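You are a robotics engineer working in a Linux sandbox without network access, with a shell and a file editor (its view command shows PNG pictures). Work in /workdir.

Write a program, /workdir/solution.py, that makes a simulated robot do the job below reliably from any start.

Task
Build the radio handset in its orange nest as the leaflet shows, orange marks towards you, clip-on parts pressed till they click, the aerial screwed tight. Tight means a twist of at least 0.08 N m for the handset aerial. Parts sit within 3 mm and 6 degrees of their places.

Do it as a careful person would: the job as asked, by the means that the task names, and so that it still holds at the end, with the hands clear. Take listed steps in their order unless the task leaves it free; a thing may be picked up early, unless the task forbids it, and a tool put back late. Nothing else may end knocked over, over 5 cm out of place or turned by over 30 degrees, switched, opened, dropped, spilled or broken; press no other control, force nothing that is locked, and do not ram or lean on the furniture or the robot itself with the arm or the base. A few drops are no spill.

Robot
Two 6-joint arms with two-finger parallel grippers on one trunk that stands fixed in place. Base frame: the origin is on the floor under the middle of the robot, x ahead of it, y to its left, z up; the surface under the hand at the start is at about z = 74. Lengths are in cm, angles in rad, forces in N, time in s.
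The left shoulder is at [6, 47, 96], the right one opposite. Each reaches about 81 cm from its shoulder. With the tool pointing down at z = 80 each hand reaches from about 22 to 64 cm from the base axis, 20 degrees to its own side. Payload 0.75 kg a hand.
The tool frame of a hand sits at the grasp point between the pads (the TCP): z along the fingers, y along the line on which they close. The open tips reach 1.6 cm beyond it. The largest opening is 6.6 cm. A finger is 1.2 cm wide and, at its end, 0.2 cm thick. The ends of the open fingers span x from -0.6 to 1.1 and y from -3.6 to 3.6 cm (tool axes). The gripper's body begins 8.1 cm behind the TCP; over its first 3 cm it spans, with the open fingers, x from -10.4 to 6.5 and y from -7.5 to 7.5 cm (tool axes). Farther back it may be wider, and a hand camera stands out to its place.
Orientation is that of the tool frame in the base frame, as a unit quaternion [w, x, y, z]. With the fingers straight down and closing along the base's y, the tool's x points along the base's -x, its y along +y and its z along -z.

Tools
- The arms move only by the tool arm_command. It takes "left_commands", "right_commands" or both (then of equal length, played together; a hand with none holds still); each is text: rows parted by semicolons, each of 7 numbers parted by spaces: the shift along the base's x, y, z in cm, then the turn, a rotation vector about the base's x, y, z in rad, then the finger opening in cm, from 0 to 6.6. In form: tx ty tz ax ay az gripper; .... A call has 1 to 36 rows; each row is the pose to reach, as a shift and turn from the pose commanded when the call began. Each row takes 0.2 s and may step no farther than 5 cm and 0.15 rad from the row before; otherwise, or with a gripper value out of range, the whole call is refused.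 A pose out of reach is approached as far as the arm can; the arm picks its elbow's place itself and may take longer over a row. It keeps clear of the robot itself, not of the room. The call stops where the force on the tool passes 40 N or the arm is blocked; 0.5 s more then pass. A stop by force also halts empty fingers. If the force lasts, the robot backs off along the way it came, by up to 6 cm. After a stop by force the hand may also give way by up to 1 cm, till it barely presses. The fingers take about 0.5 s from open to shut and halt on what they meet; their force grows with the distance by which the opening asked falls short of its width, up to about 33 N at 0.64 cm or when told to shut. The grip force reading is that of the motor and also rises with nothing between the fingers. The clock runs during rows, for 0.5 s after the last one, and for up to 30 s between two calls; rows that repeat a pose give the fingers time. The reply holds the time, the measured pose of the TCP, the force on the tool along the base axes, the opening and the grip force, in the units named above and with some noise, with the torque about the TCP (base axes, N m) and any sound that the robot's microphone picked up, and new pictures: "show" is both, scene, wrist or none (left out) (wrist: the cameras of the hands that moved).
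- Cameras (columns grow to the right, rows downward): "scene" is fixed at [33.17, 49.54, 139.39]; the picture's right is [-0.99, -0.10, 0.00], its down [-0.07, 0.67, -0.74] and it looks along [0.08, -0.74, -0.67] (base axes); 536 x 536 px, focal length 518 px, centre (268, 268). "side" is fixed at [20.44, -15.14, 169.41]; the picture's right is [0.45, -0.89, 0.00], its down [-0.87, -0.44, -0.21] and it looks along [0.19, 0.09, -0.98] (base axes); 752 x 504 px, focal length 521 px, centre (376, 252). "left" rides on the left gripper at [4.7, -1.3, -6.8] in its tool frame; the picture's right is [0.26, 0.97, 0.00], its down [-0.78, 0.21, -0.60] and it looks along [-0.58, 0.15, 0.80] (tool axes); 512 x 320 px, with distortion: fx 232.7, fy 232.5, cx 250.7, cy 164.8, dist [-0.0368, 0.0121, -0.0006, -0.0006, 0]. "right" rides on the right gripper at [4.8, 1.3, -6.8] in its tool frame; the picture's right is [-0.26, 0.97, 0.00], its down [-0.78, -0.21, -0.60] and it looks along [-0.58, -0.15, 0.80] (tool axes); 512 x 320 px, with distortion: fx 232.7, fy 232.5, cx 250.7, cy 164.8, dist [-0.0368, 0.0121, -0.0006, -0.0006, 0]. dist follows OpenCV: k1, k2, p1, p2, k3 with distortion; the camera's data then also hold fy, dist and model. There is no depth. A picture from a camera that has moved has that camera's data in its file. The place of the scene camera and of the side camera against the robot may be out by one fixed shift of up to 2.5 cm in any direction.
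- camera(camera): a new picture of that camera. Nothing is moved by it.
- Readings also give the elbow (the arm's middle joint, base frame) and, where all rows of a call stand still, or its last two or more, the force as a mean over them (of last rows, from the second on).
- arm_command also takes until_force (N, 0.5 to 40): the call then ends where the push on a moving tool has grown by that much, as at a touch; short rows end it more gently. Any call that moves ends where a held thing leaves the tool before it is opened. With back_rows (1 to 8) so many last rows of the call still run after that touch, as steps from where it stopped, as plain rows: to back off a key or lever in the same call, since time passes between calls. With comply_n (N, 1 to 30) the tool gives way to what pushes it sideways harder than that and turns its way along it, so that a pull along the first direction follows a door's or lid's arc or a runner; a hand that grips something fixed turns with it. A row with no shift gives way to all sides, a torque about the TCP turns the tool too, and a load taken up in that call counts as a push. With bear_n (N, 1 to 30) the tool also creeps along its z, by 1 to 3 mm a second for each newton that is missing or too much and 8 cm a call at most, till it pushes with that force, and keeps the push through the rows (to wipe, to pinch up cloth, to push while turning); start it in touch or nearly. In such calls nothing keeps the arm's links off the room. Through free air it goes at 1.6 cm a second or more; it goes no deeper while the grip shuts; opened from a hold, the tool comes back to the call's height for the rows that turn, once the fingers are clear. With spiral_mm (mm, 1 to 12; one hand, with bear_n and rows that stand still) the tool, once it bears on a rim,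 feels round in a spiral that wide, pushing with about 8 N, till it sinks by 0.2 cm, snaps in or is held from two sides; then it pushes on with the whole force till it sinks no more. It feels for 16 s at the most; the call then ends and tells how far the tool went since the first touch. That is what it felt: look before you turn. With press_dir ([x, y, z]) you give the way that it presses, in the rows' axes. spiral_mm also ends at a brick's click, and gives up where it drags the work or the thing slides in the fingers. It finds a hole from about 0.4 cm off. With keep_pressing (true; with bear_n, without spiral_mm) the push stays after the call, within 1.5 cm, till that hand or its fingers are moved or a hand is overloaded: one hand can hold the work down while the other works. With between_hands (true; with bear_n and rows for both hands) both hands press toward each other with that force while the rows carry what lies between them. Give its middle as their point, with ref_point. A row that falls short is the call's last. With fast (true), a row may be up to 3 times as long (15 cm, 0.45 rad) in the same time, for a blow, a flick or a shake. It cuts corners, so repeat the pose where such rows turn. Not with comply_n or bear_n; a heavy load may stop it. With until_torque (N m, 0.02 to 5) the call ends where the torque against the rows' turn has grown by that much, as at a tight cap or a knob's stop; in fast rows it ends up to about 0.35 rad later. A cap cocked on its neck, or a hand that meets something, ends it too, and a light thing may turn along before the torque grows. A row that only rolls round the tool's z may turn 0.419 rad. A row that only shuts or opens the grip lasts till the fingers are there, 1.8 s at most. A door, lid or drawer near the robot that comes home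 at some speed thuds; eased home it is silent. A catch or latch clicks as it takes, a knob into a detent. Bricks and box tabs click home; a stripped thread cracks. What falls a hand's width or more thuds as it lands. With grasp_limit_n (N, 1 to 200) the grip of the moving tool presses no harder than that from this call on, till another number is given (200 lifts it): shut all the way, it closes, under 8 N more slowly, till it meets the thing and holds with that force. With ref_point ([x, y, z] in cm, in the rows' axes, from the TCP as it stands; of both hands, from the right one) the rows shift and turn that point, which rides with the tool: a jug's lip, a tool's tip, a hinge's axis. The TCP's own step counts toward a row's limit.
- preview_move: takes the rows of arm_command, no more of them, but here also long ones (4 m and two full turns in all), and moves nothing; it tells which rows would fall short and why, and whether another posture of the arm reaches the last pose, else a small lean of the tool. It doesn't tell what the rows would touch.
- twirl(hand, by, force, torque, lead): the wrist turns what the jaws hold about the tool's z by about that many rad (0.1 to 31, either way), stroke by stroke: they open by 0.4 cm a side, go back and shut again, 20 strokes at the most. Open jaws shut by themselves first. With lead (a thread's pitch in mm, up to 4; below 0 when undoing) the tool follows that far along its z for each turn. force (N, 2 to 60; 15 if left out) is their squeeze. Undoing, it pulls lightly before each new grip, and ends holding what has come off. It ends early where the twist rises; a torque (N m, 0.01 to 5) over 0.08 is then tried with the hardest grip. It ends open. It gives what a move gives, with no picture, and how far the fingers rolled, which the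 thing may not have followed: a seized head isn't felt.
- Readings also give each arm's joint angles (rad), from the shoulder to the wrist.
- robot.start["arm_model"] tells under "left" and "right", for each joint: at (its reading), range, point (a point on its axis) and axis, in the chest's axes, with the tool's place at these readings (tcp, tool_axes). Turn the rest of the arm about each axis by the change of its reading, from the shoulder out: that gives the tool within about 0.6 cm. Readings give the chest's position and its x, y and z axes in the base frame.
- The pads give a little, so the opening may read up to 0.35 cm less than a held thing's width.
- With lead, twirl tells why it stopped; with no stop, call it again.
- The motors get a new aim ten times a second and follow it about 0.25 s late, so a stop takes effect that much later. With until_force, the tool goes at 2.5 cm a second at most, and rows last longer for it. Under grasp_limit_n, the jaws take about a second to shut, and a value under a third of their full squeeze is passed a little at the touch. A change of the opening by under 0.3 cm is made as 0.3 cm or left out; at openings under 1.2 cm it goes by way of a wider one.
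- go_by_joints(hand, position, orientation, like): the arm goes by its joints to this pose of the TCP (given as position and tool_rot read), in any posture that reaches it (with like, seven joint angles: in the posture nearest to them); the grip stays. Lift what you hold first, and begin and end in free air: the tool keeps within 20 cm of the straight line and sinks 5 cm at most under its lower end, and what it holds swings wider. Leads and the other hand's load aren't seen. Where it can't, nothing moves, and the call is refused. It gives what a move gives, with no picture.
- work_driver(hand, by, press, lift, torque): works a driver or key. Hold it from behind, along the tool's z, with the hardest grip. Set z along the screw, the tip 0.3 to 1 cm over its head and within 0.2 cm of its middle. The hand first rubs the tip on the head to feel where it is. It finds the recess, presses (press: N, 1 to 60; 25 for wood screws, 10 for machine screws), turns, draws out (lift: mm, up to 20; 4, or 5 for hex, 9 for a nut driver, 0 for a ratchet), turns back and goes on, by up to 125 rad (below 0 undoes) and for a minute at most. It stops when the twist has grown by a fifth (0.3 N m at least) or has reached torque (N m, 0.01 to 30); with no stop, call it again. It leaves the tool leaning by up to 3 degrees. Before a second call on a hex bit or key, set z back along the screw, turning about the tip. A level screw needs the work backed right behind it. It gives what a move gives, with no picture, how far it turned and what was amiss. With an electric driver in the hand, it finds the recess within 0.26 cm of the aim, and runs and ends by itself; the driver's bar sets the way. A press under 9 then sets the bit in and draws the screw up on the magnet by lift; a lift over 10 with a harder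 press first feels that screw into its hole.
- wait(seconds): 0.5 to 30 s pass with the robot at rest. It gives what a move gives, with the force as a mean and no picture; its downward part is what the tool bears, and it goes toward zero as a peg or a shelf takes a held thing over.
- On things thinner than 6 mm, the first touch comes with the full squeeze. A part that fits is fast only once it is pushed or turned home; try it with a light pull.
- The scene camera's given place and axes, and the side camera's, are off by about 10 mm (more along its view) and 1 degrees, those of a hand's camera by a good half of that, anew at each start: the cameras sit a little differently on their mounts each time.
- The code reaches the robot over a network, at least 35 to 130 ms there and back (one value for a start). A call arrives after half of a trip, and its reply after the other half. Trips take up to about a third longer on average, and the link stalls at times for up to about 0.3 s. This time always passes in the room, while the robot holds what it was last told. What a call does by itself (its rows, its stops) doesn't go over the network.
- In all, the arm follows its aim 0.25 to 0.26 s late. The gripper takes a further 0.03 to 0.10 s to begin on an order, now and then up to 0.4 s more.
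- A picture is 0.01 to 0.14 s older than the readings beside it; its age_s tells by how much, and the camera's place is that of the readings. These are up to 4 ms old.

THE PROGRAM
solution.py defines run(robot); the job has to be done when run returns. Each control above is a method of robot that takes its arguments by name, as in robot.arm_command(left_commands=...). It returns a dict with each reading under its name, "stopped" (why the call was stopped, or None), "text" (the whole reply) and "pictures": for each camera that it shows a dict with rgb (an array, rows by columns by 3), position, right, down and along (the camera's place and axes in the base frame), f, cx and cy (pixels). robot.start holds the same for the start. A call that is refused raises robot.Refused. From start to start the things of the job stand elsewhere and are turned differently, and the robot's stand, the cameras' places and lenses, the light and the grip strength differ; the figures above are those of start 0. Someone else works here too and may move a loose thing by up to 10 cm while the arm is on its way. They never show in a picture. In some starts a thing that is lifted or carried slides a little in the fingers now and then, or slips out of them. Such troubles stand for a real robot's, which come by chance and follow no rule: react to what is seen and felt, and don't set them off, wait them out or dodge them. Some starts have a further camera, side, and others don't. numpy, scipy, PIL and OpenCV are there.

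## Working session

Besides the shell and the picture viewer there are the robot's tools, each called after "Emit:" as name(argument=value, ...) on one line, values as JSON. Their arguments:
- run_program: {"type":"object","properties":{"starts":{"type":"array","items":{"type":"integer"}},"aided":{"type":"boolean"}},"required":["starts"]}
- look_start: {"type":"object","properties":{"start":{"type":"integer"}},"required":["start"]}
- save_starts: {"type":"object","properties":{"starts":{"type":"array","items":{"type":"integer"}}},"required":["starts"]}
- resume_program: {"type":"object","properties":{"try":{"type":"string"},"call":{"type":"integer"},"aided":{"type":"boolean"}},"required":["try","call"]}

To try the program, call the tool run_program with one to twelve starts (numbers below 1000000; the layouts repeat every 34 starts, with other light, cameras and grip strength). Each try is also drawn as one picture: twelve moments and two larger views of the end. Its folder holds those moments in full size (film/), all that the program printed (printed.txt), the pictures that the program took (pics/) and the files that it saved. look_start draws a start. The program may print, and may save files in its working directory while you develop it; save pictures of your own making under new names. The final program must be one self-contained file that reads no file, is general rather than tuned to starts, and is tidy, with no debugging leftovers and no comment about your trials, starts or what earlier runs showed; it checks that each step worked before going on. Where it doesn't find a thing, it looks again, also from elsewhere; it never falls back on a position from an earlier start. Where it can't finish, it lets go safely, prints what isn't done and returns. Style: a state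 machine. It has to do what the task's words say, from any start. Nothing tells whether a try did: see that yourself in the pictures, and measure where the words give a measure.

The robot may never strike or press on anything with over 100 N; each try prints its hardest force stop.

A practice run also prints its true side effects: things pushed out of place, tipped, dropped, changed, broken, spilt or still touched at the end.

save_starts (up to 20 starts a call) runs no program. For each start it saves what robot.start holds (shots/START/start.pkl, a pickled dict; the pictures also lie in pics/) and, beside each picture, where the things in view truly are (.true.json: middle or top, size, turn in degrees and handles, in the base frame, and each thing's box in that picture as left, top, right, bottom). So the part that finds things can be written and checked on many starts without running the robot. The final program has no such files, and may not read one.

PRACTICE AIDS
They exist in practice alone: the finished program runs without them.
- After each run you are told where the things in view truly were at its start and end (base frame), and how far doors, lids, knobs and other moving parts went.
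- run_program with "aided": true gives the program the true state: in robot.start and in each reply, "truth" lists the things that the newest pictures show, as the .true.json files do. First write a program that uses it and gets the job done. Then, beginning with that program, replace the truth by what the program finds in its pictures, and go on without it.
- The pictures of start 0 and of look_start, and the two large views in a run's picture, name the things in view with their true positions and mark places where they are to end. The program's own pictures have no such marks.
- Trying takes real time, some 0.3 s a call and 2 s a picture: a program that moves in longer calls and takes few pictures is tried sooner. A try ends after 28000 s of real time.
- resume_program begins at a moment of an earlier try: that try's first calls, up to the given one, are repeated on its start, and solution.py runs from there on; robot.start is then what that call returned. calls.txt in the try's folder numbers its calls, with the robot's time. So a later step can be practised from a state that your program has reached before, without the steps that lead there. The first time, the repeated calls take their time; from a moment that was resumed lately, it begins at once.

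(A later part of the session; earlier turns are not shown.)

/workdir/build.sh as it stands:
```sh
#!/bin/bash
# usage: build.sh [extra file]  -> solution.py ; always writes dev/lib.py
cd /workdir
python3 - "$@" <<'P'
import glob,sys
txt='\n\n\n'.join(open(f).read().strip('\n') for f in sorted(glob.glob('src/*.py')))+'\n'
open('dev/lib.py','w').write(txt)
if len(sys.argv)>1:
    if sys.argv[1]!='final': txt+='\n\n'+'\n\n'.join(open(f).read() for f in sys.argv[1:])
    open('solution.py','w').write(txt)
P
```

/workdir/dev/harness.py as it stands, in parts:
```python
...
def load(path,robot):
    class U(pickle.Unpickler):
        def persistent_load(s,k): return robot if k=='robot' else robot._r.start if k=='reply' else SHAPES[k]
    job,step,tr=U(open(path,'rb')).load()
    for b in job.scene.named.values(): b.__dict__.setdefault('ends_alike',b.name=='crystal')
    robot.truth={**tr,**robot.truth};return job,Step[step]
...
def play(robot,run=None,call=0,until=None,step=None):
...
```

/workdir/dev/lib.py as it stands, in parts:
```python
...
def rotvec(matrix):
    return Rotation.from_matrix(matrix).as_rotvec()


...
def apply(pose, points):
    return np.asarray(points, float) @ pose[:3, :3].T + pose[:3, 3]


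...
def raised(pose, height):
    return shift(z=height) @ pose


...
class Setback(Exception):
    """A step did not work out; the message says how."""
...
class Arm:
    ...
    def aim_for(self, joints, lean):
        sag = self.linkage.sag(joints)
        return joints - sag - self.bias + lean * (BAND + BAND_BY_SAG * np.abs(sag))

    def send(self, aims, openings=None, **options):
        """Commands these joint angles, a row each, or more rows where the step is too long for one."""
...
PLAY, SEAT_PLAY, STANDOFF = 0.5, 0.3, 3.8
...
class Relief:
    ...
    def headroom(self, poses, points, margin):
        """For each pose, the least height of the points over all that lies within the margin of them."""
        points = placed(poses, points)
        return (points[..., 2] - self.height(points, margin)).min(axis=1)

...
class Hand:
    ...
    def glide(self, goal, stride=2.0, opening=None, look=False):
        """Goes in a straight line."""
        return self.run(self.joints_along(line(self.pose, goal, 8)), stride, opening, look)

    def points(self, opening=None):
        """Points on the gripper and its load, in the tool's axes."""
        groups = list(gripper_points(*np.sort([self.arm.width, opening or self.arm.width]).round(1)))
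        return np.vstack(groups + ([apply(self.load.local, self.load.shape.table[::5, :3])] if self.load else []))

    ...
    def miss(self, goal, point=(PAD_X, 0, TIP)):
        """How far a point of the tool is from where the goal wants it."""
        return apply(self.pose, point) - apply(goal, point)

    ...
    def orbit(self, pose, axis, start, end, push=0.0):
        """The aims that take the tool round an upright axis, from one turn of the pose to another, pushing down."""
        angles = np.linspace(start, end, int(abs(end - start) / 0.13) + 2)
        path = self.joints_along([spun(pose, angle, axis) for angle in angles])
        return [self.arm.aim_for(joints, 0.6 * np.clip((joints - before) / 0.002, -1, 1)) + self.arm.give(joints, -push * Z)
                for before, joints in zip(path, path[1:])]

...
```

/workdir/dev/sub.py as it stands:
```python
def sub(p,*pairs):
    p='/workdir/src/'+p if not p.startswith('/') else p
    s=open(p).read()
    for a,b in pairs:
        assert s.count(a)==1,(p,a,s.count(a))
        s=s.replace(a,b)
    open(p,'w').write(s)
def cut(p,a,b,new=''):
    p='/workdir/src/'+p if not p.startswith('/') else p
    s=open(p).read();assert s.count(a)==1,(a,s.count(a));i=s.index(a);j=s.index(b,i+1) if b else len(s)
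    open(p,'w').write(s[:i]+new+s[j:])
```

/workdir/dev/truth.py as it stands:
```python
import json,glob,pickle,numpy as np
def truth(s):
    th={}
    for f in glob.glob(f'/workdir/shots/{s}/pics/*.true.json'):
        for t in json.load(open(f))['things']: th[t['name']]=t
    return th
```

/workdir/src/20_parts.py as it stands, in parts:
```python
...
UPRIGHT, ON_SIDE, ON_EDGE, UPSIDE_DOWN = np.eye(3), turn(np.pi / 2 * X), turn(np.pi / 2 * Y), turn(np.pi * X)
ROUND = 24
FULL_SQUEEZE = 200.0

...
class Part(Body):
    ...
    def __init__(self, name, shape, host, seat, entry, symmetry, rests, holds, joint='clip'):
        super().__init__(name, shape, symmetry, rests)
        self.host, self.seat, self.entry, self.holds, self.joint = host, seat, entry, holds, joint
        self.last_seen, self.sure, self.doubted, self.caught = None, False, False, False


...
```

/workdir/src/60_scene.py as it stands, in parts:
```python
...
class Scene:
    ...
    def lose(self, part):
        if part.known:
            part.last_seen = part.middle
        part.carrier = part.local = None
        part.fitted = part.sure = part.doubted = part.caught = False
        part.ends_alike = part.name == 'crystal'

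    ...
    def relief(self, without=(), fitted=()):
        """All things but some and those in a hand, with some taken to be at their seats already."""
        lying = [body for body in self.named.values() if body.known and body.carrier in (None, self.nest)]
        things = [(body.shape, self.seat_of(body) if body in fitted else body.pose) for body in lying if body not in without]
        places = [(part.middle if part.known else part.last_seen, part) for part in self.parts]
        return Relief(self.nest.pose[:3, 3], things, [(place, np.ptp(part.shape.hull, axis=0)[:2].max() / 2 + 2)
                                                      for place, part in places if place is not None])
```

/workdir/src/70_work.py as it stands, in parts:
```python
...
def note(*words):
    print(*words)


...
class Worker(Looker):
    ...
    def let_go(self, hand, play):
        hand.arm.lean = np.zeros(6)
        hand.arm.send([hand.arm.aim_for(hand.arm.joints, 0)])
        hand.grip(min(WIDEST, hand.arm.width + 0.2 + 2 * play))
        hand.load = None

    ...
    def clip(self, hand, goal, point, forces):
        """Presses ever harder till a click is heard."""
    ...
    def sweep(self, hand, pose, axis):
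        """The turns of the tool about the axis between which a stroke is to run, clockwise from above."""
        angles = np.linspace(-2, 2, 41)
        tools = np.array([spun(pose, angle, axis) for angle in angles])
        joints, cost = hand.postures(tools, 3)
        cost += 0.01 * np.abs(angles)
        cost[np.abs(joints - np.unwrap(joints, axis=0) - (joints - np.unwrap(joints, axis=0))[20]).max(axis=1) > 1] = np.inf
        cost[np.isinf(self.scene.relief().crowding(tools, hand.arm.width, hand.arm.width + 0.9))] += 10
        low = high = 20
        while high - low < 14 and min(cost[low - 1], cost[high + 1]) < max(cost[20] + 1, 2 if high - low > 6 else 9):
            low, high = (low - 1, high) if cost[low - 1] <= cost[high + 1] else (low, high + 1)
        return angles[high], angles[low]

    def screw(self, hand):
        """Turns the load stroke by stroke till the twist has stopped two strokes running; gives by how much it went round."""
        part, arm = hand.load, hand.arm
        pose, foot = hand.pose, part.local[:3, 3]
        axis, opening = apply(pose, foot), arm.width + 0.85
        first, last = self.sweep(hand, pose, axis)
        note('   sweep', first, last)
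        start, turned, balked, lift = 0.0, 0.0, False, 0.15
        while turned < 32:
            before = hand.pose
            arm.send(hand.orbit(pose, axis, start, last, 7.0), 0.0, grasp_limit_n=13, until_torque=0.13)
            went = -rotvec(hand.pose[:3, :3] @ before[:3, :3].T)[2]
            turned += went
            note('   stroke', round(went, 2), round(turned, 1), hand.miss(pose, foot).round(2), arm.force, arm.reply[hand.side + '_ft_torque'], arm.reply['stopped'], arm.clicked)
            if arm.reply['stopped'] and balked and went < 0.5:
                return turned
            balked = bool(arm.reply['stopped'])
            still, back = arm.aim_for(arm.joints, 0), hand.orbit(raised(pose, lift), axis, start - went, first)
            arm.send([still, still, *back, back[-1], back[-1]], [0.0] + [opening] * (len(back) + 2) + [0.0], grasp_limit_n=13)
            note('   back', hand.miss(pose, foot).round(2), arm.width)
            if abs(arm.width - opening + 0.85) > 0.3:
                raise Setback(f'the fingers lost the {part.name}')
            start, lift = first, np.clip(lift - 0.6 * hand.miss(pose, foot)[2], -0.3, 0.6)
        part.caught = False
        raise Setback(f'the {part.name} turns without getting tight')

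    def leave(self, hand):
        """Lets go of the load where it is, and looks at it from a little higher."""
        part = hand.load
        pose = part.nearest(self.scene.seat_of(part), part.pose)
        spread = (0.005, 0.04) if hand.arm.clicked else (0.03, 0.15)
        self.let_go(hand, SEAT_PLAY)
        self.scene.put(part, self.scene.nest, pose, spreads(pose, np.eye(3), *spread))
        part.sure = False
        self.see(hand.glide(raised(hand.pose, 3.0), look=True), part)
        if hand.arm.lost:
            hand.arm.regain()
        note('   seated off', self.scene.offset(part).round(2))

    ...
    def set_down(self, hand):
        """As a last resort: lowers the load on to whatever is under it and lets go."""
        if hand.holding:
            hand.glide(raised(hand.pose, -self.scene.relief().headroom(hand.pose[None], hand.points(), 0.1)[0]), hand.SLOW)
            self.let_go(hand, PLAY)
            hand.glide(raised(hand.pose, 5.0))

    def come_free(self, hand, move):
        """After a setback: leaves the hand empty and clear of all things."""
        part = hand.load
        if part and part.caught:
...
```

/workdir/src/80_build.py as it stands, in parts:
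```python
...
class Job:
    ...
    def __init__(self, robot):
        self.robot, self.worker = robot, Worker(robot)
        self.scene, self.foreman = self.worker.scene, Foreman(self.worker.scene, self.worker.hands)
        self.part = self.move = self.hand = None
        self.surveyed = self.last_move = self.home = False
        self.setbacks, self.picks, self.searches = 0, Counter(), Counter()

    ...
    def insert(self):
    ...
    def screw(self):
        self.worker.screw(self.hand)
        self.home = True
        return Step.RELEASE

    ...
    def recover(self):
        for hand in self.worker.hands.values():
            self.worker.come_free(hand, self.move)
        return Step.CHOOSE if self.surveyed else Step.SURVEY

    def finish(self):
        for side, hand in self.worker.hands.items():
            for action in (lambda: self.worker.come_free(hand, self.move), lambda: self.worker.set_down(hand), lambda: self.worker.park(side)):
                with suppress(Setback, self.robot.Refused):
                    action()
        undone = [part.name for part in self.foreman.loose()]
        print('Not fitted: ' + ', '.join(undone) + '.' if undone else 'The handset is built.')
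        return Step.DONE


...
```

```bash
cd /workdir; cat runs/035_start0/notes.txt | cut -c1-220; grep -v '^$' runs/035_start0/replies.txt | tail -25 | cut -c1-250
```

```text
stroke 0.4 [0.   0.   0.01] [0.03, -0.08, 0.16] ([48.2, -13.1, 83.8], -160.0, 0, [46.6, -13.1, 77.8], -90.0, 0)
stroke 1.8 [-0.03  0.03 -0.11] [-0.08, -0.04, 0.14] 
stroke 3.2 [-0.06  0.14 -0.16] [0.04, -0.19, 0.13] 
stroke 4.6 [-0.01  0.06 -0.12] [-0.06, -0.01, 0.14] 
stroke 6.0 [-0.    0.1  -0.13] [-0.13, 0.0, 0.17] 
stroke 7.4 [-0.06  0.09 -0.14] [-0.07, -0.01, 0.17] 
stroke 8.8 [-0.07  0.08 -0.17] [0.03, -0.17, 0.18] 
stroke 10.2 [-0.06  0.07 -0.09] [0.02, -0.14, 0.15] 
stroke 11.6 [-0.07  0.06 -0.15] [-0.04, -0.03, 0.11] 
stroke 13.0 [-0.07  0.11 -0.12] [-0.1, 0.02, 0.13] 
stroke 14.4 [-0.04  0.07 -0.14] [-0.05, 0.05, 0.13] 
stroke 15.8 [-0.07  0.06 -0.16] [0.01, -0.14, 0.12] ([48.1, -13.1, 83.6], 45.0, 0, [46.6, -13.1, 77.8], -90.0, 0)
stroke 17.2 [-0.02  0.12 -0.16] [0.1, -0.15, 0.15] ([48.2, -13.1, 83.5], -35.0, 0, [46.7, -13.0, 77.8], -90.0, 0)
stroke 18.6 [ 0.01  0.02 -0.13] [0.03, -0.04, 0.17] ([48.2, -13.1, 83.5], -113.0, 0, [46.7, -13.0, 77.8], -91.0, 0)
step 18.74 [-0.08  0.02 -0.15] [0.11, -0.11, 0.21] 0.0096 21.9 ([48.2, -13.1, 83.5], -121.0, 0, [46.7, -13.0, 77.8], -91.0, 0)
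step 18.88 [-0.1  -0.   -0.19] [0.09, -0.07, 0.23] 0.0085 21.7 ([48.2, -13.1, 83.5], -126.0, 0, [46.7, -13.0, 77.8], -91.0, 0)
step 19.02 [-0.05  0.02 -0.18] [-0.03, -0.03, 0.29] 0.0148 21.7 ([48.2, -13.1, 83.5], -131.0, 0, [46.7, -13.0, 77.8], -91.0, 0)
step 19.16 [-0.08  0.04 -0.19] [0.13, -0.15, 0.25] 0.0126 21.1 ([48.2, -13.1, 83.5], -138.0, 0, [46.7, -13.0, 77.8], -91.0, 0)
step 19.3 [-0.12  0.1  -0.21] [0.18, -0.1, 0.26] 0.0138 21.3 ([48.2, -13.1, 83.5], -138.0, 0, [46.7, -13.0, 77.8], -91.0, 0)
step 19.44 [-0.17  0.17 -0.25] [0.2, -0.13, 0.27] 0.0134 22.0 ([48.2, -13.1, 83.5], -138.0, 0, [46.7, -13.0, 77.8], -91.0, 0)
step 19.58 [-0.24  0.26 -0.26] [0.11, -0.23, 0.37] 0.0134 22.1 ([48.2, -13.1, 83.5], -138.0, 0, [46.7, -13.0, 77.8], -91.0, 0)
step 19.72 [-0.27  0.41 -0.26] [0.08, -0.18, 0.27] 0.0128 21.4 ([48.2, -13.1, 83.5], -138.0, 0, [46.7, -13.0, 77.8], -91.0, 0)
step 19.86 [-0.27  0.48 -0.25] [0.23, -0.11, 0.32] 0.0177 21.9 ([48.2, -13.1, 83.5], -138.0, 0, [46.7, -13.0, 77.8], -91.0, 0)
step 20.0 [-0.15  0.38 -0.24] [0.07, -0.2, 0.39] 0.014 21.9 ([48.2, -13.1, 83.5], -138.0, 0, [46.7, -13.0, 77.8], -91.0, 0)
step 20.14 [-0.12 -0.01 -0.12] [0.04, 0.02, 0.34] 0.0166 23.5 ([48.2, -13.1, 83.5], -138.0, 0, [46.7, -13.0, 77.8], -91.0, 0)
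step 20.28 [-0.08  0.   -0.17] [0.06, -0.2, 0.29] 0.0145 24.2 ([48.2, -13.1, 83.5], -138.0, 0, [46.7, -13.0, 77.8], -91.0, 0)
step 20.42 [-0.09  0.03 -0.21] [0.18, -0.1, 0.22] 0.0138 23.6 ([48.2, -13.1, 83.5], -138.0, 0, [46.7, -13.0, 77.8], -91.0, 0)
step 20.56 [-0.09  0.04 -0.24] [0.11, -0.2, 0.28] 0.0156 22.6 ([48.2, -13.1, 83.5], -138.0, 0, [46.7, -13.0, 77.8], -91.0, 0)
step 20.7 [-0.19  0.13 -0.24] [0.09, -0.09, 0.31] 0.0158 22.4 ([48.2, -13.1, 83.5], -138.0, 0, [46.7, -13.0, 77.8], -91.0, 0)
step 20.84 [-0.2   0.16 -0.29] [0.02, -0.15, 0.35] 0.0164 22.4 ([48.2, -13.1, 83.5], -138.0, 0, [46.7, -13.0, 77.8], -91.0, 0)
step 20.98 [-0.28  0.25 -0.26] [0.01, 0.02, 0.37] 0.0134 23.5 ([48.2, -13.1, 83.5], -138.0, 0, [46.7, -13.0, 77.8], -91.0, 0)
step 21.12 [-0.31  0.44 -0.28] [-0.06, -0.1, 0.27] 0.0118 21.8 ([48.2, -13.1, 83.5], -138.0, 0, [46.7, -13.0, 77.8], -91.0, 0)
step 21.26 [-0.33  0.58 -0.28] [0.21, -0.23, 0.23] 0.0137 19.8 ([48.2, -13.1, 83.5], -138.0, 0, [46.7, -13.0, 77.8], -91.0, 0)
([48.2, -13.1, 83.5], -138.0, 0, [46.7, -13.0, 77.8], -91.0, 0)
right_ft_torque: [0.01, 0.06, 0.03]
right_width: 2.81
right_gripper_force: 0.0
right_joint angles: [0.698, 0.894, 0.0, 0.991, -0.045, 1.335, -1.45]
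right_elbow: [26.78, -29.6, 110.09]
right joints allow a turn about the tool's z of: [4.363, -1.571]
# 218 arm_command {'show': 'wrist'} 
t: 727.1
left_position: [30.17, 43.51, 101.2]
left_tool_rot: [-0.002, 0.29, 0.956, 0.033]
left_wrist_force: [-0.7, 0.1, -0.1]
left_ft_torque: [-0.05, -0.02, 0.0]
left_width: 6.61
left_gripper_force: 0.1
left_joint angles: [0.197, -0.368, 0.0, 2.107, -0.066, 1.401, -0.382]
left_elbow: [0.89, 48.0, 126.1]
right_position: [48.02, -12.93, 82.02]
right_tool_rot: [0.045, 0.881, -0.471, 0.006]
right_wrist_force: [2.8, 2.7, -4.8]
right_ft_torque: [0.0, -0.07, -0.02]
right_width: 2.81
right_gripper_force: 0.0
right_joint angles: [0.698, 0.881, 0.0, 0.981, -0.045, 1.36, -1.45]
right_elbow: [26.59, -29.69, 110.49]
right joints allow a turn about the tool's z of: [4.363, -1.571]
```

```bash
cd /workdir; grep -A95 '== SCREW' runs/034_start0/notes.txt | cut -c1-170 | sed 's/None False//; s/  */ /g' | head -60; grep -n -i 'mean' runs/035_start0/replies.txt | head -3
```

```text
== SCREW aerial call 167 t 602 cpu 58
 sweep 1.0 -0.3999999999999999
 stroke 0.39 0.4 [ 0.01 0.03 -0. ] [-4.3 -4.2 8.9] [-0.12, -0.02, 0.15] 
 back [-0.11 0.03 -0.14] 1.93
 stroke 1.39 1.8 [-0.04 0.14 -0.15] [-8.5 -6.4 7.3] [0.05, -0.15, 0.13] 
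 back [-0.15 0.09 -0.04] 1.89
 stroke 1.39 3.2 [-0.02 0.15 -0.06] [-8.3 -7.3 8. ] [0.08, -0.21, 0.17] 
 back [-0.15 0.07 -0.06] 1.91
 stroke 1.39 4.6 [-0.01 0.09 -0.06] [-4.9 -3.2 6.5] [-0.12, 0.01, 0.14] 
 back [-0.13 0.09 -0.02] 1.94
 stroke 1.39 6.0 [-0.03 0.11 -0.03] [-8.3 -6.8 8.4] [0.03, -0.25, 0.16] 
 back [-0.15 0.08 0.04] 1.94
 stroke 1.39 7.3 [-0.03 0.1 -0. ] [4.4 3.6 9.3] [-0.04, 0.1, 0.12] 
 back [-0.12 0.05 -0.06] 1.87
 stroke 1.39 8.7 [-0.02 0.15 -0.05] [-7. -5.5 5.7] [-0.09, 0.02, 0.16] 
 back [-0.12 -0. 0.08] 1.91
 stroke 1.39 10.1 [0.01 0.09 0.06] [-7.6 -7.1 8.3] [0.0, -0.17, 0.17] 
 back [-0.13 0.07 -0.02] 1.94
 stroke 1.38 11.5 [-0. 0.15 -0.04] [-9.2 -6.8 6.9] [0.03, -0.16, 0.19] 
 back [-0.15 -0.01 -0.01] 1.94
 stroke 1.39 12.9 [-0.01 0.1 -0.05] [-9.3 -8. 6.4] [0.12, -0.12, 0.14] 
 back [-0.13 0.08 -0.02] 1.89
 stroke 1.39 14.3 [-0.04 0.09 -0. ] [-8.4 -6.8 7. ] [0.05, -0.21, 0.18] 
 back [-0.07 0.05 0.02] 1.87
 stroke 1.39 15.7 [0.03 0.09 0.01] [-8.3 -7.6 7.7] [-0.01, -0.21, 0.15] 
 back [-0.11 0.09 0.02] 1.93
 stroke 1.39 17.1 [-0.02 0.15 -0.02] [-6.3 -4.3 7. ] [-0.05, -0.1, 0.17] 
 back [-0.15 0.09 -0.01] 1.93
 stroke 1.39 18.5 [-0.05 0.14 -0.02] [-7.9 -6.6 6. ] [0.06, -0.21, 0.15] 
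 back [-0.06 0.07 0.02] 1.91
 stroke 1.39 19.8 [-0.13 0.22 -0.3 ] [-7.5 -5.6 3.8] [0.13, -0.07, 0.25] 
 back [-0.06 0.12 -0.05] 1.93
 STOP stopped in row 8 (right hand): the torque grew by the amount asked; the commanded pose is 
 stroke 0.82 20.7 [-0.18 0.23 -0.32] [6.3 6. 1.2] [-0.06, 0.1, -0.23] stopped in row 8 (right hand): the torque grew by the amount asked; the commanded pose is now th
 back [-0.3 0.03 -0.16] 1.91
 stroke 1.37 22.0 [-0.58 1.06 -0.34] [1.2 5.1 4.4] [-0.13, -0.01, 0.21] 
 back [-0.21 0.01 -0.08] 1.91
 stroke 1.38 23.4 [-0.45 0.75 -0.43] [-2. 0.8 2.5] [0.02, -0.05, 0.25] 
 back [-0.24 -0.02 -0.09] 1.91
 stroke 1.38 24.8 [-0.44 0.8 -0.42] [-5.5 -1. 3.4] [0.08, -0.15, 0.24] 
 back [-0.23 -0.05 0.04] 1.91
 stroke 1.38 26.2 [-0.51 1.02 -0.29] [0.8 4. 5. ] [-0.06, 0.01, 0.16] 
 back [-0.2 0.08 0.03] 1.91
 STOP stopped in row 11 (right hand): the torque grew by the amount asked; the commanded pose is
 stroke 1.17 27.4 [-0.44 0.61 -0.47] [7.7 6.1 1.6] [-0.03, 0.07, -0.14] stopped in row 11 (right hand): the torque grew by the amount asked; the commanded pose is now 
 back [-0.14 -0.06 -0.03] 1.91
 STOP stopped in row 6 (right hand): the torque grew by the amount asked; the commanded pose is 
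 stroke 0.57 27.9 [-0.08 0.11 -0.39] [9.8 7.8 2.1] [-0.02, 0.07, -0.22] stopped in row 6 (right hand): the torque grew by the amount asked; the commanded pose is now t
 back [-0.26 0.02 0.06] 1.91
 stroke 1.38 29.3 [-0.54 1.07 -0.24] [-5.7 -2.6 4.2] [0.04, -0.19, 0.17] 
 back [-0.27 0.01 0.06] 1.91
 stroke 1.38 30.7 [-0.56 1.03 -0.25] [-6.4 -2.7 3.4] [0.16, -0.16, 0.23] 
 back [-0.26 0.03 -0.02] 1.91
 stroke 1.38 32.1 [-0.55 1.04 -0.25] [0.4 3.4 3. ] [-0.04, 0.05, 0.21] 
 back [-0.2 0.05 0.04] 1.91
>> Setback in SCREW: the aerial turns without getting tight
== RECOVER aerial call 217 t 826 cpu 61
 STOP stopped in row 29 (right hand): the force on the tool passed its limit at 43 N (the readin
>> Setback in RECOVER: the right arm was stopped: stopped in row 29 (right hand): the force on the tool passed its limit at 43 N (the readings are from after the stop); t
== RECOVER aerial call 220 t 838 cpu 64
25:left_mean force: [0.22, -0.06, 0.2]
34:right_mean force: [11.46, 10.37, -0.74]
65:left_mean force: [0.05, -0.09, -0.12]
```

```bash
cd /workdir/dev; cat sub.py; python3 - <<'P'
from sub import *
cut('70_work.py','    def screw(self, hand):','    def leave(self, hand):','''    def screw(self, hand):
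        """Runs the load down stroke by stroke, and ends with short, firm ones; tells whether it was felt to be tight.

        A stroke balks where the twist stops it or has grown, or where the pads slide on the load.
        """
        part, arm = hand.load, hand.arm
        pose, foot = hand.pose, part.local[:3, 3]
        axis, width = apply(pose, foot), arm.width
        first, last = self.sweep(hand, pose, axis)
        note('   sweep', first, last)
        start, firm, balks, lift, free = 0.0, False, 0, 0.15, []
        while part.turned < THREAD + 12:
            before = hand.pose
            arm.send(hand.orbit(pose, axis, start, last, 7.0), 0.0, grasp_limit_n=25 if firm else 13,
                     until_torque=0.14 + 0.04 * balks * (part.turned < THREAD))
            went = -rotvec(hand.pose[:3, :3] @ before[:3, :3].T)[2]
            part.turned += went
            felt = np.r_[hand.miss(pose, foot), arm.reply[hand.side + '_ft_torque'][2]]
            change = felt - np.median(free[-5:], axis=0) if len(free) > 1 else np.zeros(4)
            balked = bool(arm.reply['stopped']) or np.linalg.norm(change[:3]) > 0.3 or change[3] > 0.09
            note('   stroke', round(went, 2), round(part.turned, 1), felt.round(2), change.round(2), 'firm' * firm, 'balked' * int(balked))
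            balks = balks + 1 if balked and firm else 0
            if balks >= (2 if part.turned > THREAD + 0.8 else 4):
                return True
            if not (firm or balked) and went > 0.2:
                free.append(felt)
            firm = balked or part.turned + first - last > THREAD + 0.2
            again = min(first, last + 0.7) if firm else first
            still, back = arm.aim_for(arm.joints, 0), hand.orbit(raised(pose, lift), axis, start - went, again)
            arm.send([still, still, *back, back[-1], back[-1]], [0.0] + [width + 0.85] * (len(back) + 2) + [0.0],
                     grasp_limit_n=25 if firm else 13)
            if abs(arm.width - width) > 0.35:
                raise Setback(f'the fingers lost the {part.name}')
            start, lift = again, np.clip(lift - 0.6 * hand.miss(pose, foot)[2], -0.3, 0.6)
        return False

''')
sub('70_work.py',('''        return angles[high], angles[low]
''','''        if high - low < 3:
            raise Setback(f'the {hand.side} hand has no room to turn')
        return angles[high], angles[low]
'''),
('''        if hand.holding:
            hand.glide(raised(hand.pose, -self.scene.relief().headroom(hand.pose[None], hand.points(), 0.1)[0]), hand.SLOW)
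            self.let_go(hand, PLAY)
            hand.glide(raised(hand.pose, 5.0))
''','''        if hand.holding:
            part = hand.load
            with suppress(Setback):
                hand.glide(raised(hand.pose, -self.scene.relief().headroom(hand.pose[None], hand.points(), 0.1)[0]), 0.3)
            self.scene.lose(part)
            self.let_go(hand, PLAY)
            hand.glide(raised(hand.pose, 5.0))
'''))
sub('20_parts.py',("ROUND = 24\n","ROUND, THREAD = 24, 6 * np.pi\n"),("self.last_seen, self.sure, self.doubted, self.caught = None, False, False, False","self.last_seen, self.turned = None, 0.0\n        self.sure = self.doubted = self.caught = False"))
sub('60_scene.py',("        part.ends_alike = part.name == 'crystal'","        part.ends_alike, part.turned = part.name == 'crystal', 0.0"))
sub('80_build.py',('''        self.worker.screw(self.hand)
        self.home = True
''','''        self.tight, self.home = self.worker.screw(self.hand), True
'''),
("self.surveyed = self.last_move = self.home = False","self.surveyed = self.last_move = self.home = self.tight = False"),
("        self.setbacks, self.picks, self.searches = 0, Counter(), Counter()","        self.setbacks, self.recoveries, self.picks, self.searches = 0, 0, Counter(), Counter()"),
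('''        for hand in self.worker.hands.values():
            self.worker.come_free(hand, self.move)
        return''','''        self.recoveries += 1
        for hand in self.worker.hands.values():
            if self.recoveries > 2:
                self.worker.set_down(hand)
            self.worker.come_free(hand, self.move)
        self.recoveries = 0
        return'''),
('''        print('Not fitted: ' + ', '.join(undone) + '.' if undone else 'The handset is built.')
''','''        if undone:
            print(f'Not fitted: {", ".join(undone)}.')
        else:
            print('The handset is built.' if self.tight else 'All parts are fitted, but the aerial was not felt to be tight.')
'''))
sub('../dev/harness.py',("    for b in job.scene.named.values(): b.__dict__.setdefault('ends_alike',b.name=='crystal')","    for b in job.scene.named.values(): b.__dict__.setdefault('ends_alike',b.name=='crystal');b.__dict__.setdefault('turned',0.0)\n    job.__dict__.setdefault('recoveries',0);job.__dict__.setdefault('tight',False)"))
P
cd ..; ./build.sh; cat > solution.py <<'P'
import sys; sys.path.insert(0,'/workdir/dev')
from harness import *
def run(robot): play(robot,'034_start0',167)
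P
```

```text
def sub(p,*pairs):
    p='/workdir/src/'+p if not p.startswith('/') else p
    s=open(p).read()
    for a,b in pairs:
        assert s.count(a)==1,(p,a,s.count(a))
        s=s.replace(a,b)
    open(p,'w').write(s)
def cut(p,a,b,new=''):
    p='/workdir/src/'+p if not p.startswith('/') else p
    s=open(p).read();assert s.count(a)==1,(a,s.count(a));i=s.index(a);j=s.index(b,i+1) if b else len(s)
    open(p,'w').write(s[:i]+new+s[j:])
```

Emit:
resume_program(try="034_start0", call=167, aided=true)

```text
start 0: the program ran to its end; ended at 612 s after 3 calls; force stops 0; side effects: handset aerial is still touched; picture: runs/036_start0/film.png
truly, at the start (base frame, cm): handset case middle [30.7, 0.3, 74.8], turned 110.0 degrees; nine-volt battery middle [33.4, -27.4, 74.8], turned -62.0 degrees; circuit board middle [47.2, 9.4, 74.8], turned -2.0 degrees; radio crystal middle [36.9, -21.5, 74.4], turned -35.0 degrees; green power button middle [49.6, -1.3, 74.6], turned 178.0 degrees; blue stick unit middle [40.7, -6.4, 75.3], turned 171.0 degrees; yellow stick unit middle [32.5, -19.4, 75.3], turned 66.0 degrees; handset cover middle [48.4, -31.8, 76.0], turned -82.0 degrees; handset aerial middle [55.6, -26.6, 78.5], turned -104.0 degrees; red lamp lens middle [32.8, -9.7, 74.7], turned 89.0 degrees; blue thumb cap middle [40.2, -26.5, 74.7], turned 28.0 degrees; yellow thumb cap middle [39.3, -16.6, 74.7], turned -17.0 degrees; new white gear middle [40.2, 25.5, 75.1], turned -90.0 degrees; green gear middle [47.2, 35.9, 76.2], turned -90.0 degrees
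truly, at the end (base frame, cm): handset case middle [46.7, -13.1, 75.4], turned -90.0 degrees; circuit board middle [46.7, -13.1, 76.6], turned -90.0 degrees; green power button middle [45.4, -14.2, 78.3], turned 132.0 degrees; blue stick unit middle [46.7, -8.9, 78.6], turned 179.0 degrees; yellow stick unit middle [46.6, -17.3, 78.6], turned 179.0 degrees; handset cover middle [46.7, -13.1, 77.8], turned -90.0 degrees; handset aerial middle [48.2, -13.1, 83.8], turned 121.0 degrees; red lamp lens middle [32.8, -9.7, 74.7], turned 89.0 degrees; blue thumb cap middle [40.2, -26.5, 74.7], turned 28.0 degrees; yellow thumb cap middle [39.3, -16.6, 74.7], turned -17.0 degrees; handset leaflet middle [74.0, -10.7, 87.3], turned -97.0 degrees; red thumb nut middle [47.2, 42.0, 80.3], turned -90.0 degrees; clear bridge middle [47.2, 42.0, 79.1], turned -90.0 degrees; blue gear middle [47.2, 42.0, 76.8], turned -90.0 degrees; gearbox case middle [47.2, 42.0, 77.6], turned -90.0 degrees; stripped brown gear middle [47.2, 45.4, 76.3], turned -90.0 degrees
CRASH , 'balked' * int(balked))
                                                                                             ~~~~~~~^~~~~~
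TypeError: can't multiply sequence by non-int of type 'numpy.bool'
```

```bash
cd /workdir; sed -i "s/'firm' \* firm/'firm' * int(firm)/" src/70_work.py; ./build.sh
```

```text
(no output)
```

Emit:
resume_program(try="034_start0", call=167, aided=true)

```text
start 0: the program ran to its end; ended at 867 s after 81 calls; force stops 0; side effects: none; picture: runs/037_start0/film.png
truly, at the start (base frame, cm): handset case middle [30.7, 0.3, 74.8], turned 110.0 degrees; nine-volt battery middle [33.4, -27.4, 74.8], turned -62.0 degrees; circuit board middle [47.2, 9.4, 74.8], turned -2.0 degrees; radio crystal middle [36.9, -21.5, 74.4], turned -35.0 degrees; green power button middle [49.6, -1.3, 74.6], turned 178.0 degrees; blue stick unit middle [40.7, -6.4, 75.3], turned 171.0 degrees; yellow stick unit middle [32.5, -19.4, 75.3], turned 66.0 degrees; handset cover middle [48.4, -31.8, 76.0], turned -82.0 degrees; handset aerial middle [55.6, -26.6, 78.5], turned -104.0 degrees; red lamp lens middle [32.8, -9.7, 74.7], turned 89.0 degrees; blue thumb cap middle [40.2, -26.5, 74.7], turned 28.0 degrees; yellow thumb cap middle [39.3, -16.6, 74.7], turned -17.0 degrees; new white gear middle [40.2, 25.5, 75.1], turned -90.0 degrees; green gear middle [47.2, 35.9, 76.2], turned -90.0 degrees
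truly, at the end (base frame, cm): handset case middle [46.6, -13.1, 75.4], turned -90.0 degrees; green power button middle [45.3, -14.2, 78.3], turned 132.0 degrees; blue stick unit middle [46.6, -8.9, 78.6], turned 179.0 degrees; yellow stick unit middle [46.6, -17.3, 78.6], turned 179.0 degrees; handset cover middle [46.6, -13.1, 77.8], turned -90.0 degrees; handset aerial middle [48.1, -13.1, 83.5], turned -137.0 degrees; red lamp lens middle [45.2, -11.8, 79.7], turned 43.0 degrees; blue thumb cap middle [46.6, -8.9, 80.3], turned -150.0 degrees; yellow thumb cap middle [46.6, -17.3, 80.3], turned -2.0 degrees; red thumb nut middle [47.2, 42.0, 80.3], turned -90.0 degrees; clear bridge middle [47.2, 42.0, 79.1], turned -90.0 degrees; blue gear middle [47.2, 42.0, 76.8], turned -90.0 degrees; gearbox case middle [47.2, 42.0, 77.6], turned -90.0 degrees; stripped brown gear middle [47.2, 45.4, 76.3], turned -90.0 degrees; orange gear middle [47.2, 39.2, 75.9], turned -90.0 degrees; green gear middle [47.2, 35.9, 76.2], turned -90.0 degrees
The handset is built.
```

```bash
cd /workdir; dev/nt.sh 037_start0 SCREW 80
```

```text
SCREW aerial c167 t602: |sweep 1.0 -.3999999999999999
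 stroke .39 .4 [.01 .01 0 .18] [0 0 0 0]
 stroke 1.39 1.8 [-.01 .08 -.1 .17] [0 0 0 0]
 stroke 1.39 3.2 [-.03 .13 -.12 .14] [-.03 .08 -.07 -.03]
 stroke 1.39 4.6 [-.04 .08 -.08 .15] [-.03 0 .03 -.02]
 stroke 1.39 5.9 [-.05 .07 -.1 .17] [-.03 -.01 -.01 .01]
 stroke 1.39 7.3 [-.02 .09 0 .14] [.01 .01 .1 -.03]
 stroke 1.39 8.7 [-.02 .06 -.02 .15] [.01 -.02 .08 0]
 stroke 1.39 10.1 [-.01 .13 .03 .16] [.02 .05 .1 .01]
 stroke 1.39 11.5 [.01 .08 0 .15] [.03 .01 .02 0]
 stroke 1.39 12.9 [0 .11 -.07 .14] [.02 .03 -.07 -.01]
 stroke 1.39 14.3 [-.02 .1 -.03 .13] [-.01 .01 -.03 -.02]
 stroke 1.39 15.7 [-.02 .07 .02 .15] [-.01 -.03 .05 0]
 stroke 1.39 17.1 [-.02 .06 -.01 .14] [-.01 -.05 -.01 -.01]
 stroke 1.39 18.5 [.03 .08 .03 .19] [.05 -.01 .04 .05]
 stroke .69 19.2 [-.04 .04 -.05 .3] [-.02 -.04 -.05 .16] firm balked
 stroke .68 19.8 [-.03 .15 -.24 .29] [-.01 .07 -.23 .15] firm balked
RELEASE aerial c198 t733: |v201=.71 |seated off [.01 .01 0 -.07 .03 -.05]
VERIFY aerial c201 t737:
 >> The aerial is fitted. |truth [48.2, -13.1, 83.5] -138.0 0
LOCATE lens c201 t737: |v202=.98 |inspect lens .98 .89 .89 [0 -.01 .01 .03 0 .08]
PLAN lens c202 t743: |plan lens [('right', 2.8, -15)]
PICK lens c202 t743: |v203=.96 |miss [.03 0 .01] |width 1.12 of 1.2 miss [.05 .01 0] 33.0 |v207=.90
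INSERT lens c207 t755: |vantage [0 0 2.9] |v208=.92 |v210=.96
 peck [0 0] [.12 -.05 .55] [.12 -.04 .54] [4.4 3.6 10.3] 1.12
 peck [0 0] [.03 .04 .54] [.03 .05 .54] [.3 1.9 9.8] 1.12
 peck [-.02 -.02] [-.15 -.01 .23] [-.12 .01 .2] [1.2 .7 8.9] 1.12 |HEARD snap |press 16 [-.14 -.03 .13] [-.6 -.6 13.2] True
RELEASE lens c217 t778: |v220=.97 |seated off [0 0 0 .02 -.01 .02]
VERIFY lens c220 t781:
 >> The lens is fitted. |truth [45.3, -11.7, 79.7] 43.0 0
LOCATE blue cap c220 t781: |v221=.96 |inspect blue cap .96 .97 .97 [0 0 0 .01 -.02 -.03]
PLAN blue cap c221 t786: |plan blue cap [('right', 2.1, -15)]
PICK blue cap c221 t786: |v222=.97 |miss [-.05 -.08 -.05] |width 1.69 of 1.8 miss [-.13 -.11 -.15] 32.6 |v226=1.00
INSERT blue cap c226 t799: |vantage [0 0 1.] |v227=.99
 peck [0 0] [-.02 .06 .45] [-.11 -.04 .11] [-4.5 -5.5 5.5] 1.69 |HEARD snap |press 16 [-.04 -.04 .01] [3.2 2.4 14.7] True
RELEASE blue cap c230 t815: |v233=.94 |seated off [0 0 0 -.01 -.02 .01]
VERIFY blue cap c233 t819:
 >> The blue cap is fitted. |truth [46.6, -8.9, 80.3] -150.0 0
LOCATE yellow cap c233 t819: |v234=.91 |inspect yellow cap .91 .93 .93 [0 0 0 0 0 -.08]
PLAN yellow cap c234 t825: |plan yellow cap [('right', 1.8, -15)]
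PICK yellow cap c234 t825: |v235=.96 |miss [-.06 .04 -.03] |width 1.69 of 1.8 miss [.08 .11 .02] 32.8 |v239=.53 [0 -.01 0 .14 .01 .04]
INSERT yellow cap c239 t839: |vantage [0 0 .2] |v240=.98
 peck [0 0] [-.03 -.05 .39] [-.08 -.1 .14] [.5 -.1 4.7] 1.69 |HEARD snap |press 16 [.02 -.07 .02] [4.4 2.8 13.9] True
RELEASE yellow cap c243 t849: |v246=.96 |seated off [0 0 0 -.01 0 .01]
VERIFY yellow cap c246 t853:
 >> The yellow cap is fitted. |truth [46.6, -17.3, 80.3] -2.0 0
REVIEW yellow cap c246 t853: |v247=- |review cover:.95 nest:.83 aerial:.89 yellow cap:.96 case:.66 blue cap:.94 lens:.99 button:.76
FINISH yellow cap c247 t859:
 >> The handset is built. |
```

View /workdir/runs/037_start0/film.png

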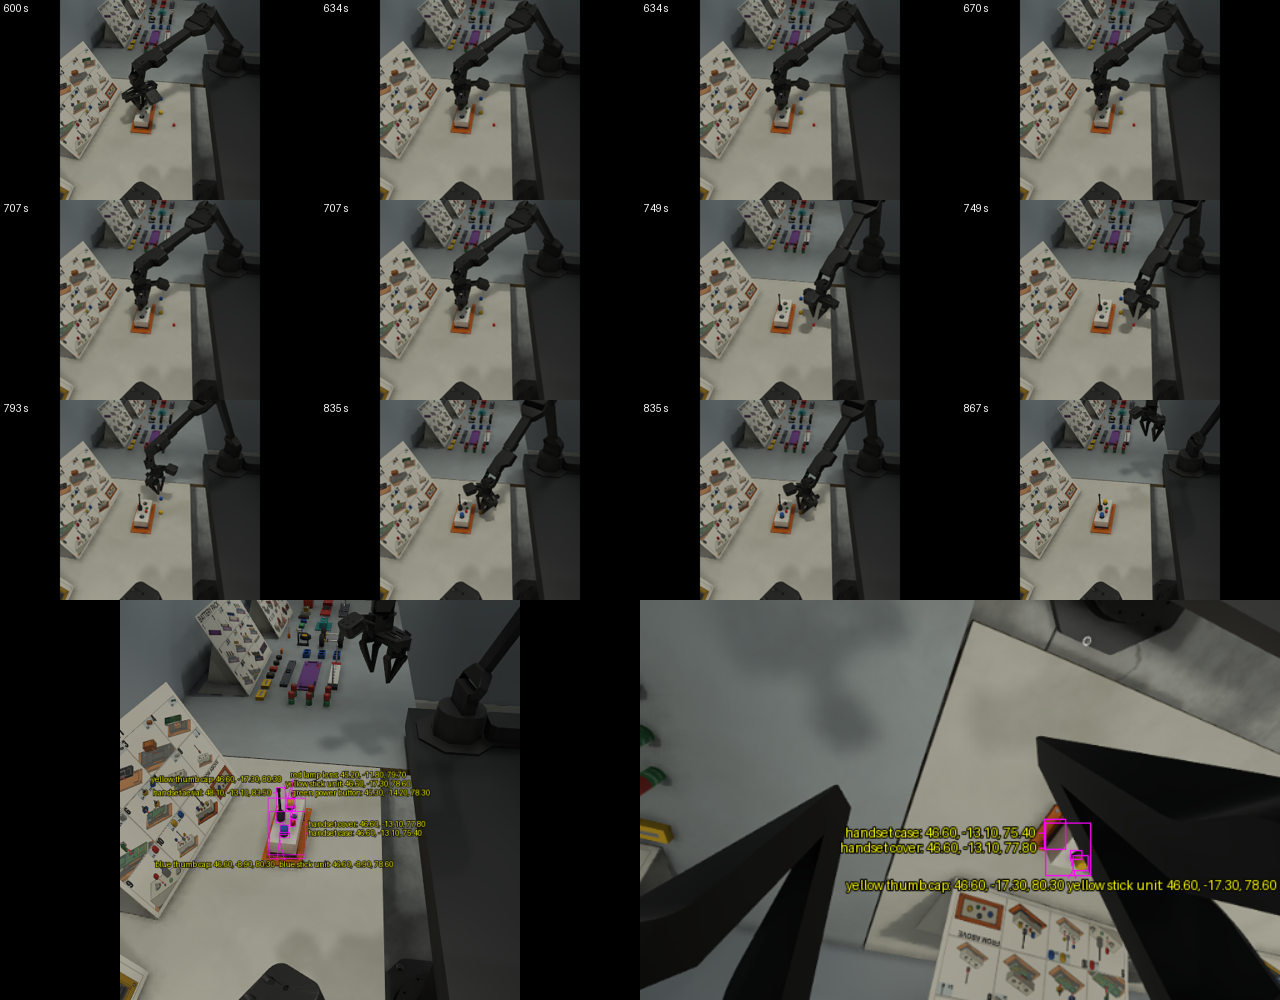

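```bash
cd /workdir; cat dev/plansim.py; cat dev/common.py; cd dev; export OPENBLAS_NUM_THREADS=1; time (python3 plansim.py 1 3 10 & python3 plansim.py 1 19 21; wait)
```

```text
from common import *
import lib
class FR:
    def __init__(s,k): s.start=pickle.load(open(f'/workdir/shots/{k}/start.pkl','rb'))
def setup(s,seed=0):
    w=Worker(FR(s));sc=w.scene;rng=np.random.default_rng(s+100*seed)
    sc.nest.local=frame(turn(-np.pi/2*Z),(*NESTS[s][:2],74));T={NAMES[n]:t for n,t in truth(s).items() if n in NAMES}
    for p in sc.parts:
        P=tpose(T[p.name])
        if p.name=='button' or 'stick' in p.name: P=spun(P,rng.uniform(0,6.28),np.array(T[p.name]['centre'])) if seed else P
        sc.lay(p,P);p.last_seen=p.middle
    for h in w.hands.values(): h.arm.joints=h.joints_for(frame(DOWN,(40,15*SIDES[h.side],85)))
    return w
def sim(s,seed=0):
    w=setup(s,seed);sc=w.scene;F=Foreman(sc,w.hands);out=[];t=time.time()
    for k in range(45):
        if not F.loose(): break
        try: p,ch=F.next_moves()
        except Setback as e: out.append('FAIL:'+F.loose()[0].name);break
        m=ch[0];ab=''.join(x[:3] for x in p.name.split())[:6]
        if len(ch)==1: p.local=p.seat.copy();p.fitted=True
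        else: sc.lay(p,m.target)
        if m.cost>6 or len(ch)>1 and p is not F.loose()[0] or len(ch)>2 or not m.grasp.hold.firm: out.append('%s%s%s%d'%(ab,'' if len(ch)==1 else '>' if p is F.loose()[0] else '*','' if m.grasp.hold.firm else '!',m.cost))
    print(s,'n=%d %ds'%(k,time.time()-t),' '.join(out),flush=True)
if __name__=='__main__':
    for s in sys.argv[2:]: sim(int(s),int(sys.argv[1]))
import sys,time,pickle; sys.path.insert(0,'/workdir/dev')
from lib import *
from truth import truth
np.set_printoptions(precision=3,suppress=True,linewidth=170)
NAMES={'handset case':'case','nine-volt battery':'battery','circuit board':'board','radio crystal':'crystal','green power button':'button','blue stick unit':'blue stick','yellow stick unit':'yellow stick','handset cover':'cover','handset aerial':'aerial','red lamp lens':'lens','blue thumb cap':'blue cap','yellow thumb cap':'yellow cap'}
def tpose(t):
    R=turn([0,0,np.radians(t['yaw'])])
    if t['tilt']>45: R=R@turn([np.pi/2,0,0]) if 'crystal' in t['name'] else R@turn([0,np.pi/2,0])
    c=np.array(t['centre'],float)
    return frame(R,c-R[:,2]*t['size'][2]/2)
NESTS=pickle.load(open('/workdir/dev/nests.pkl','rb'))
3 n=9 40s cry7 blusti8 yelsti6 FAIL:cover
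19 n=9 49s cry7 FAIL:yellow stick
10 n=3 30s blucap*6 FAIL:battery
21 n=12 38s cry7 FAIL:blue cap
real	1m34.176s
user	1m56.018s
sys	0m2.240s
```

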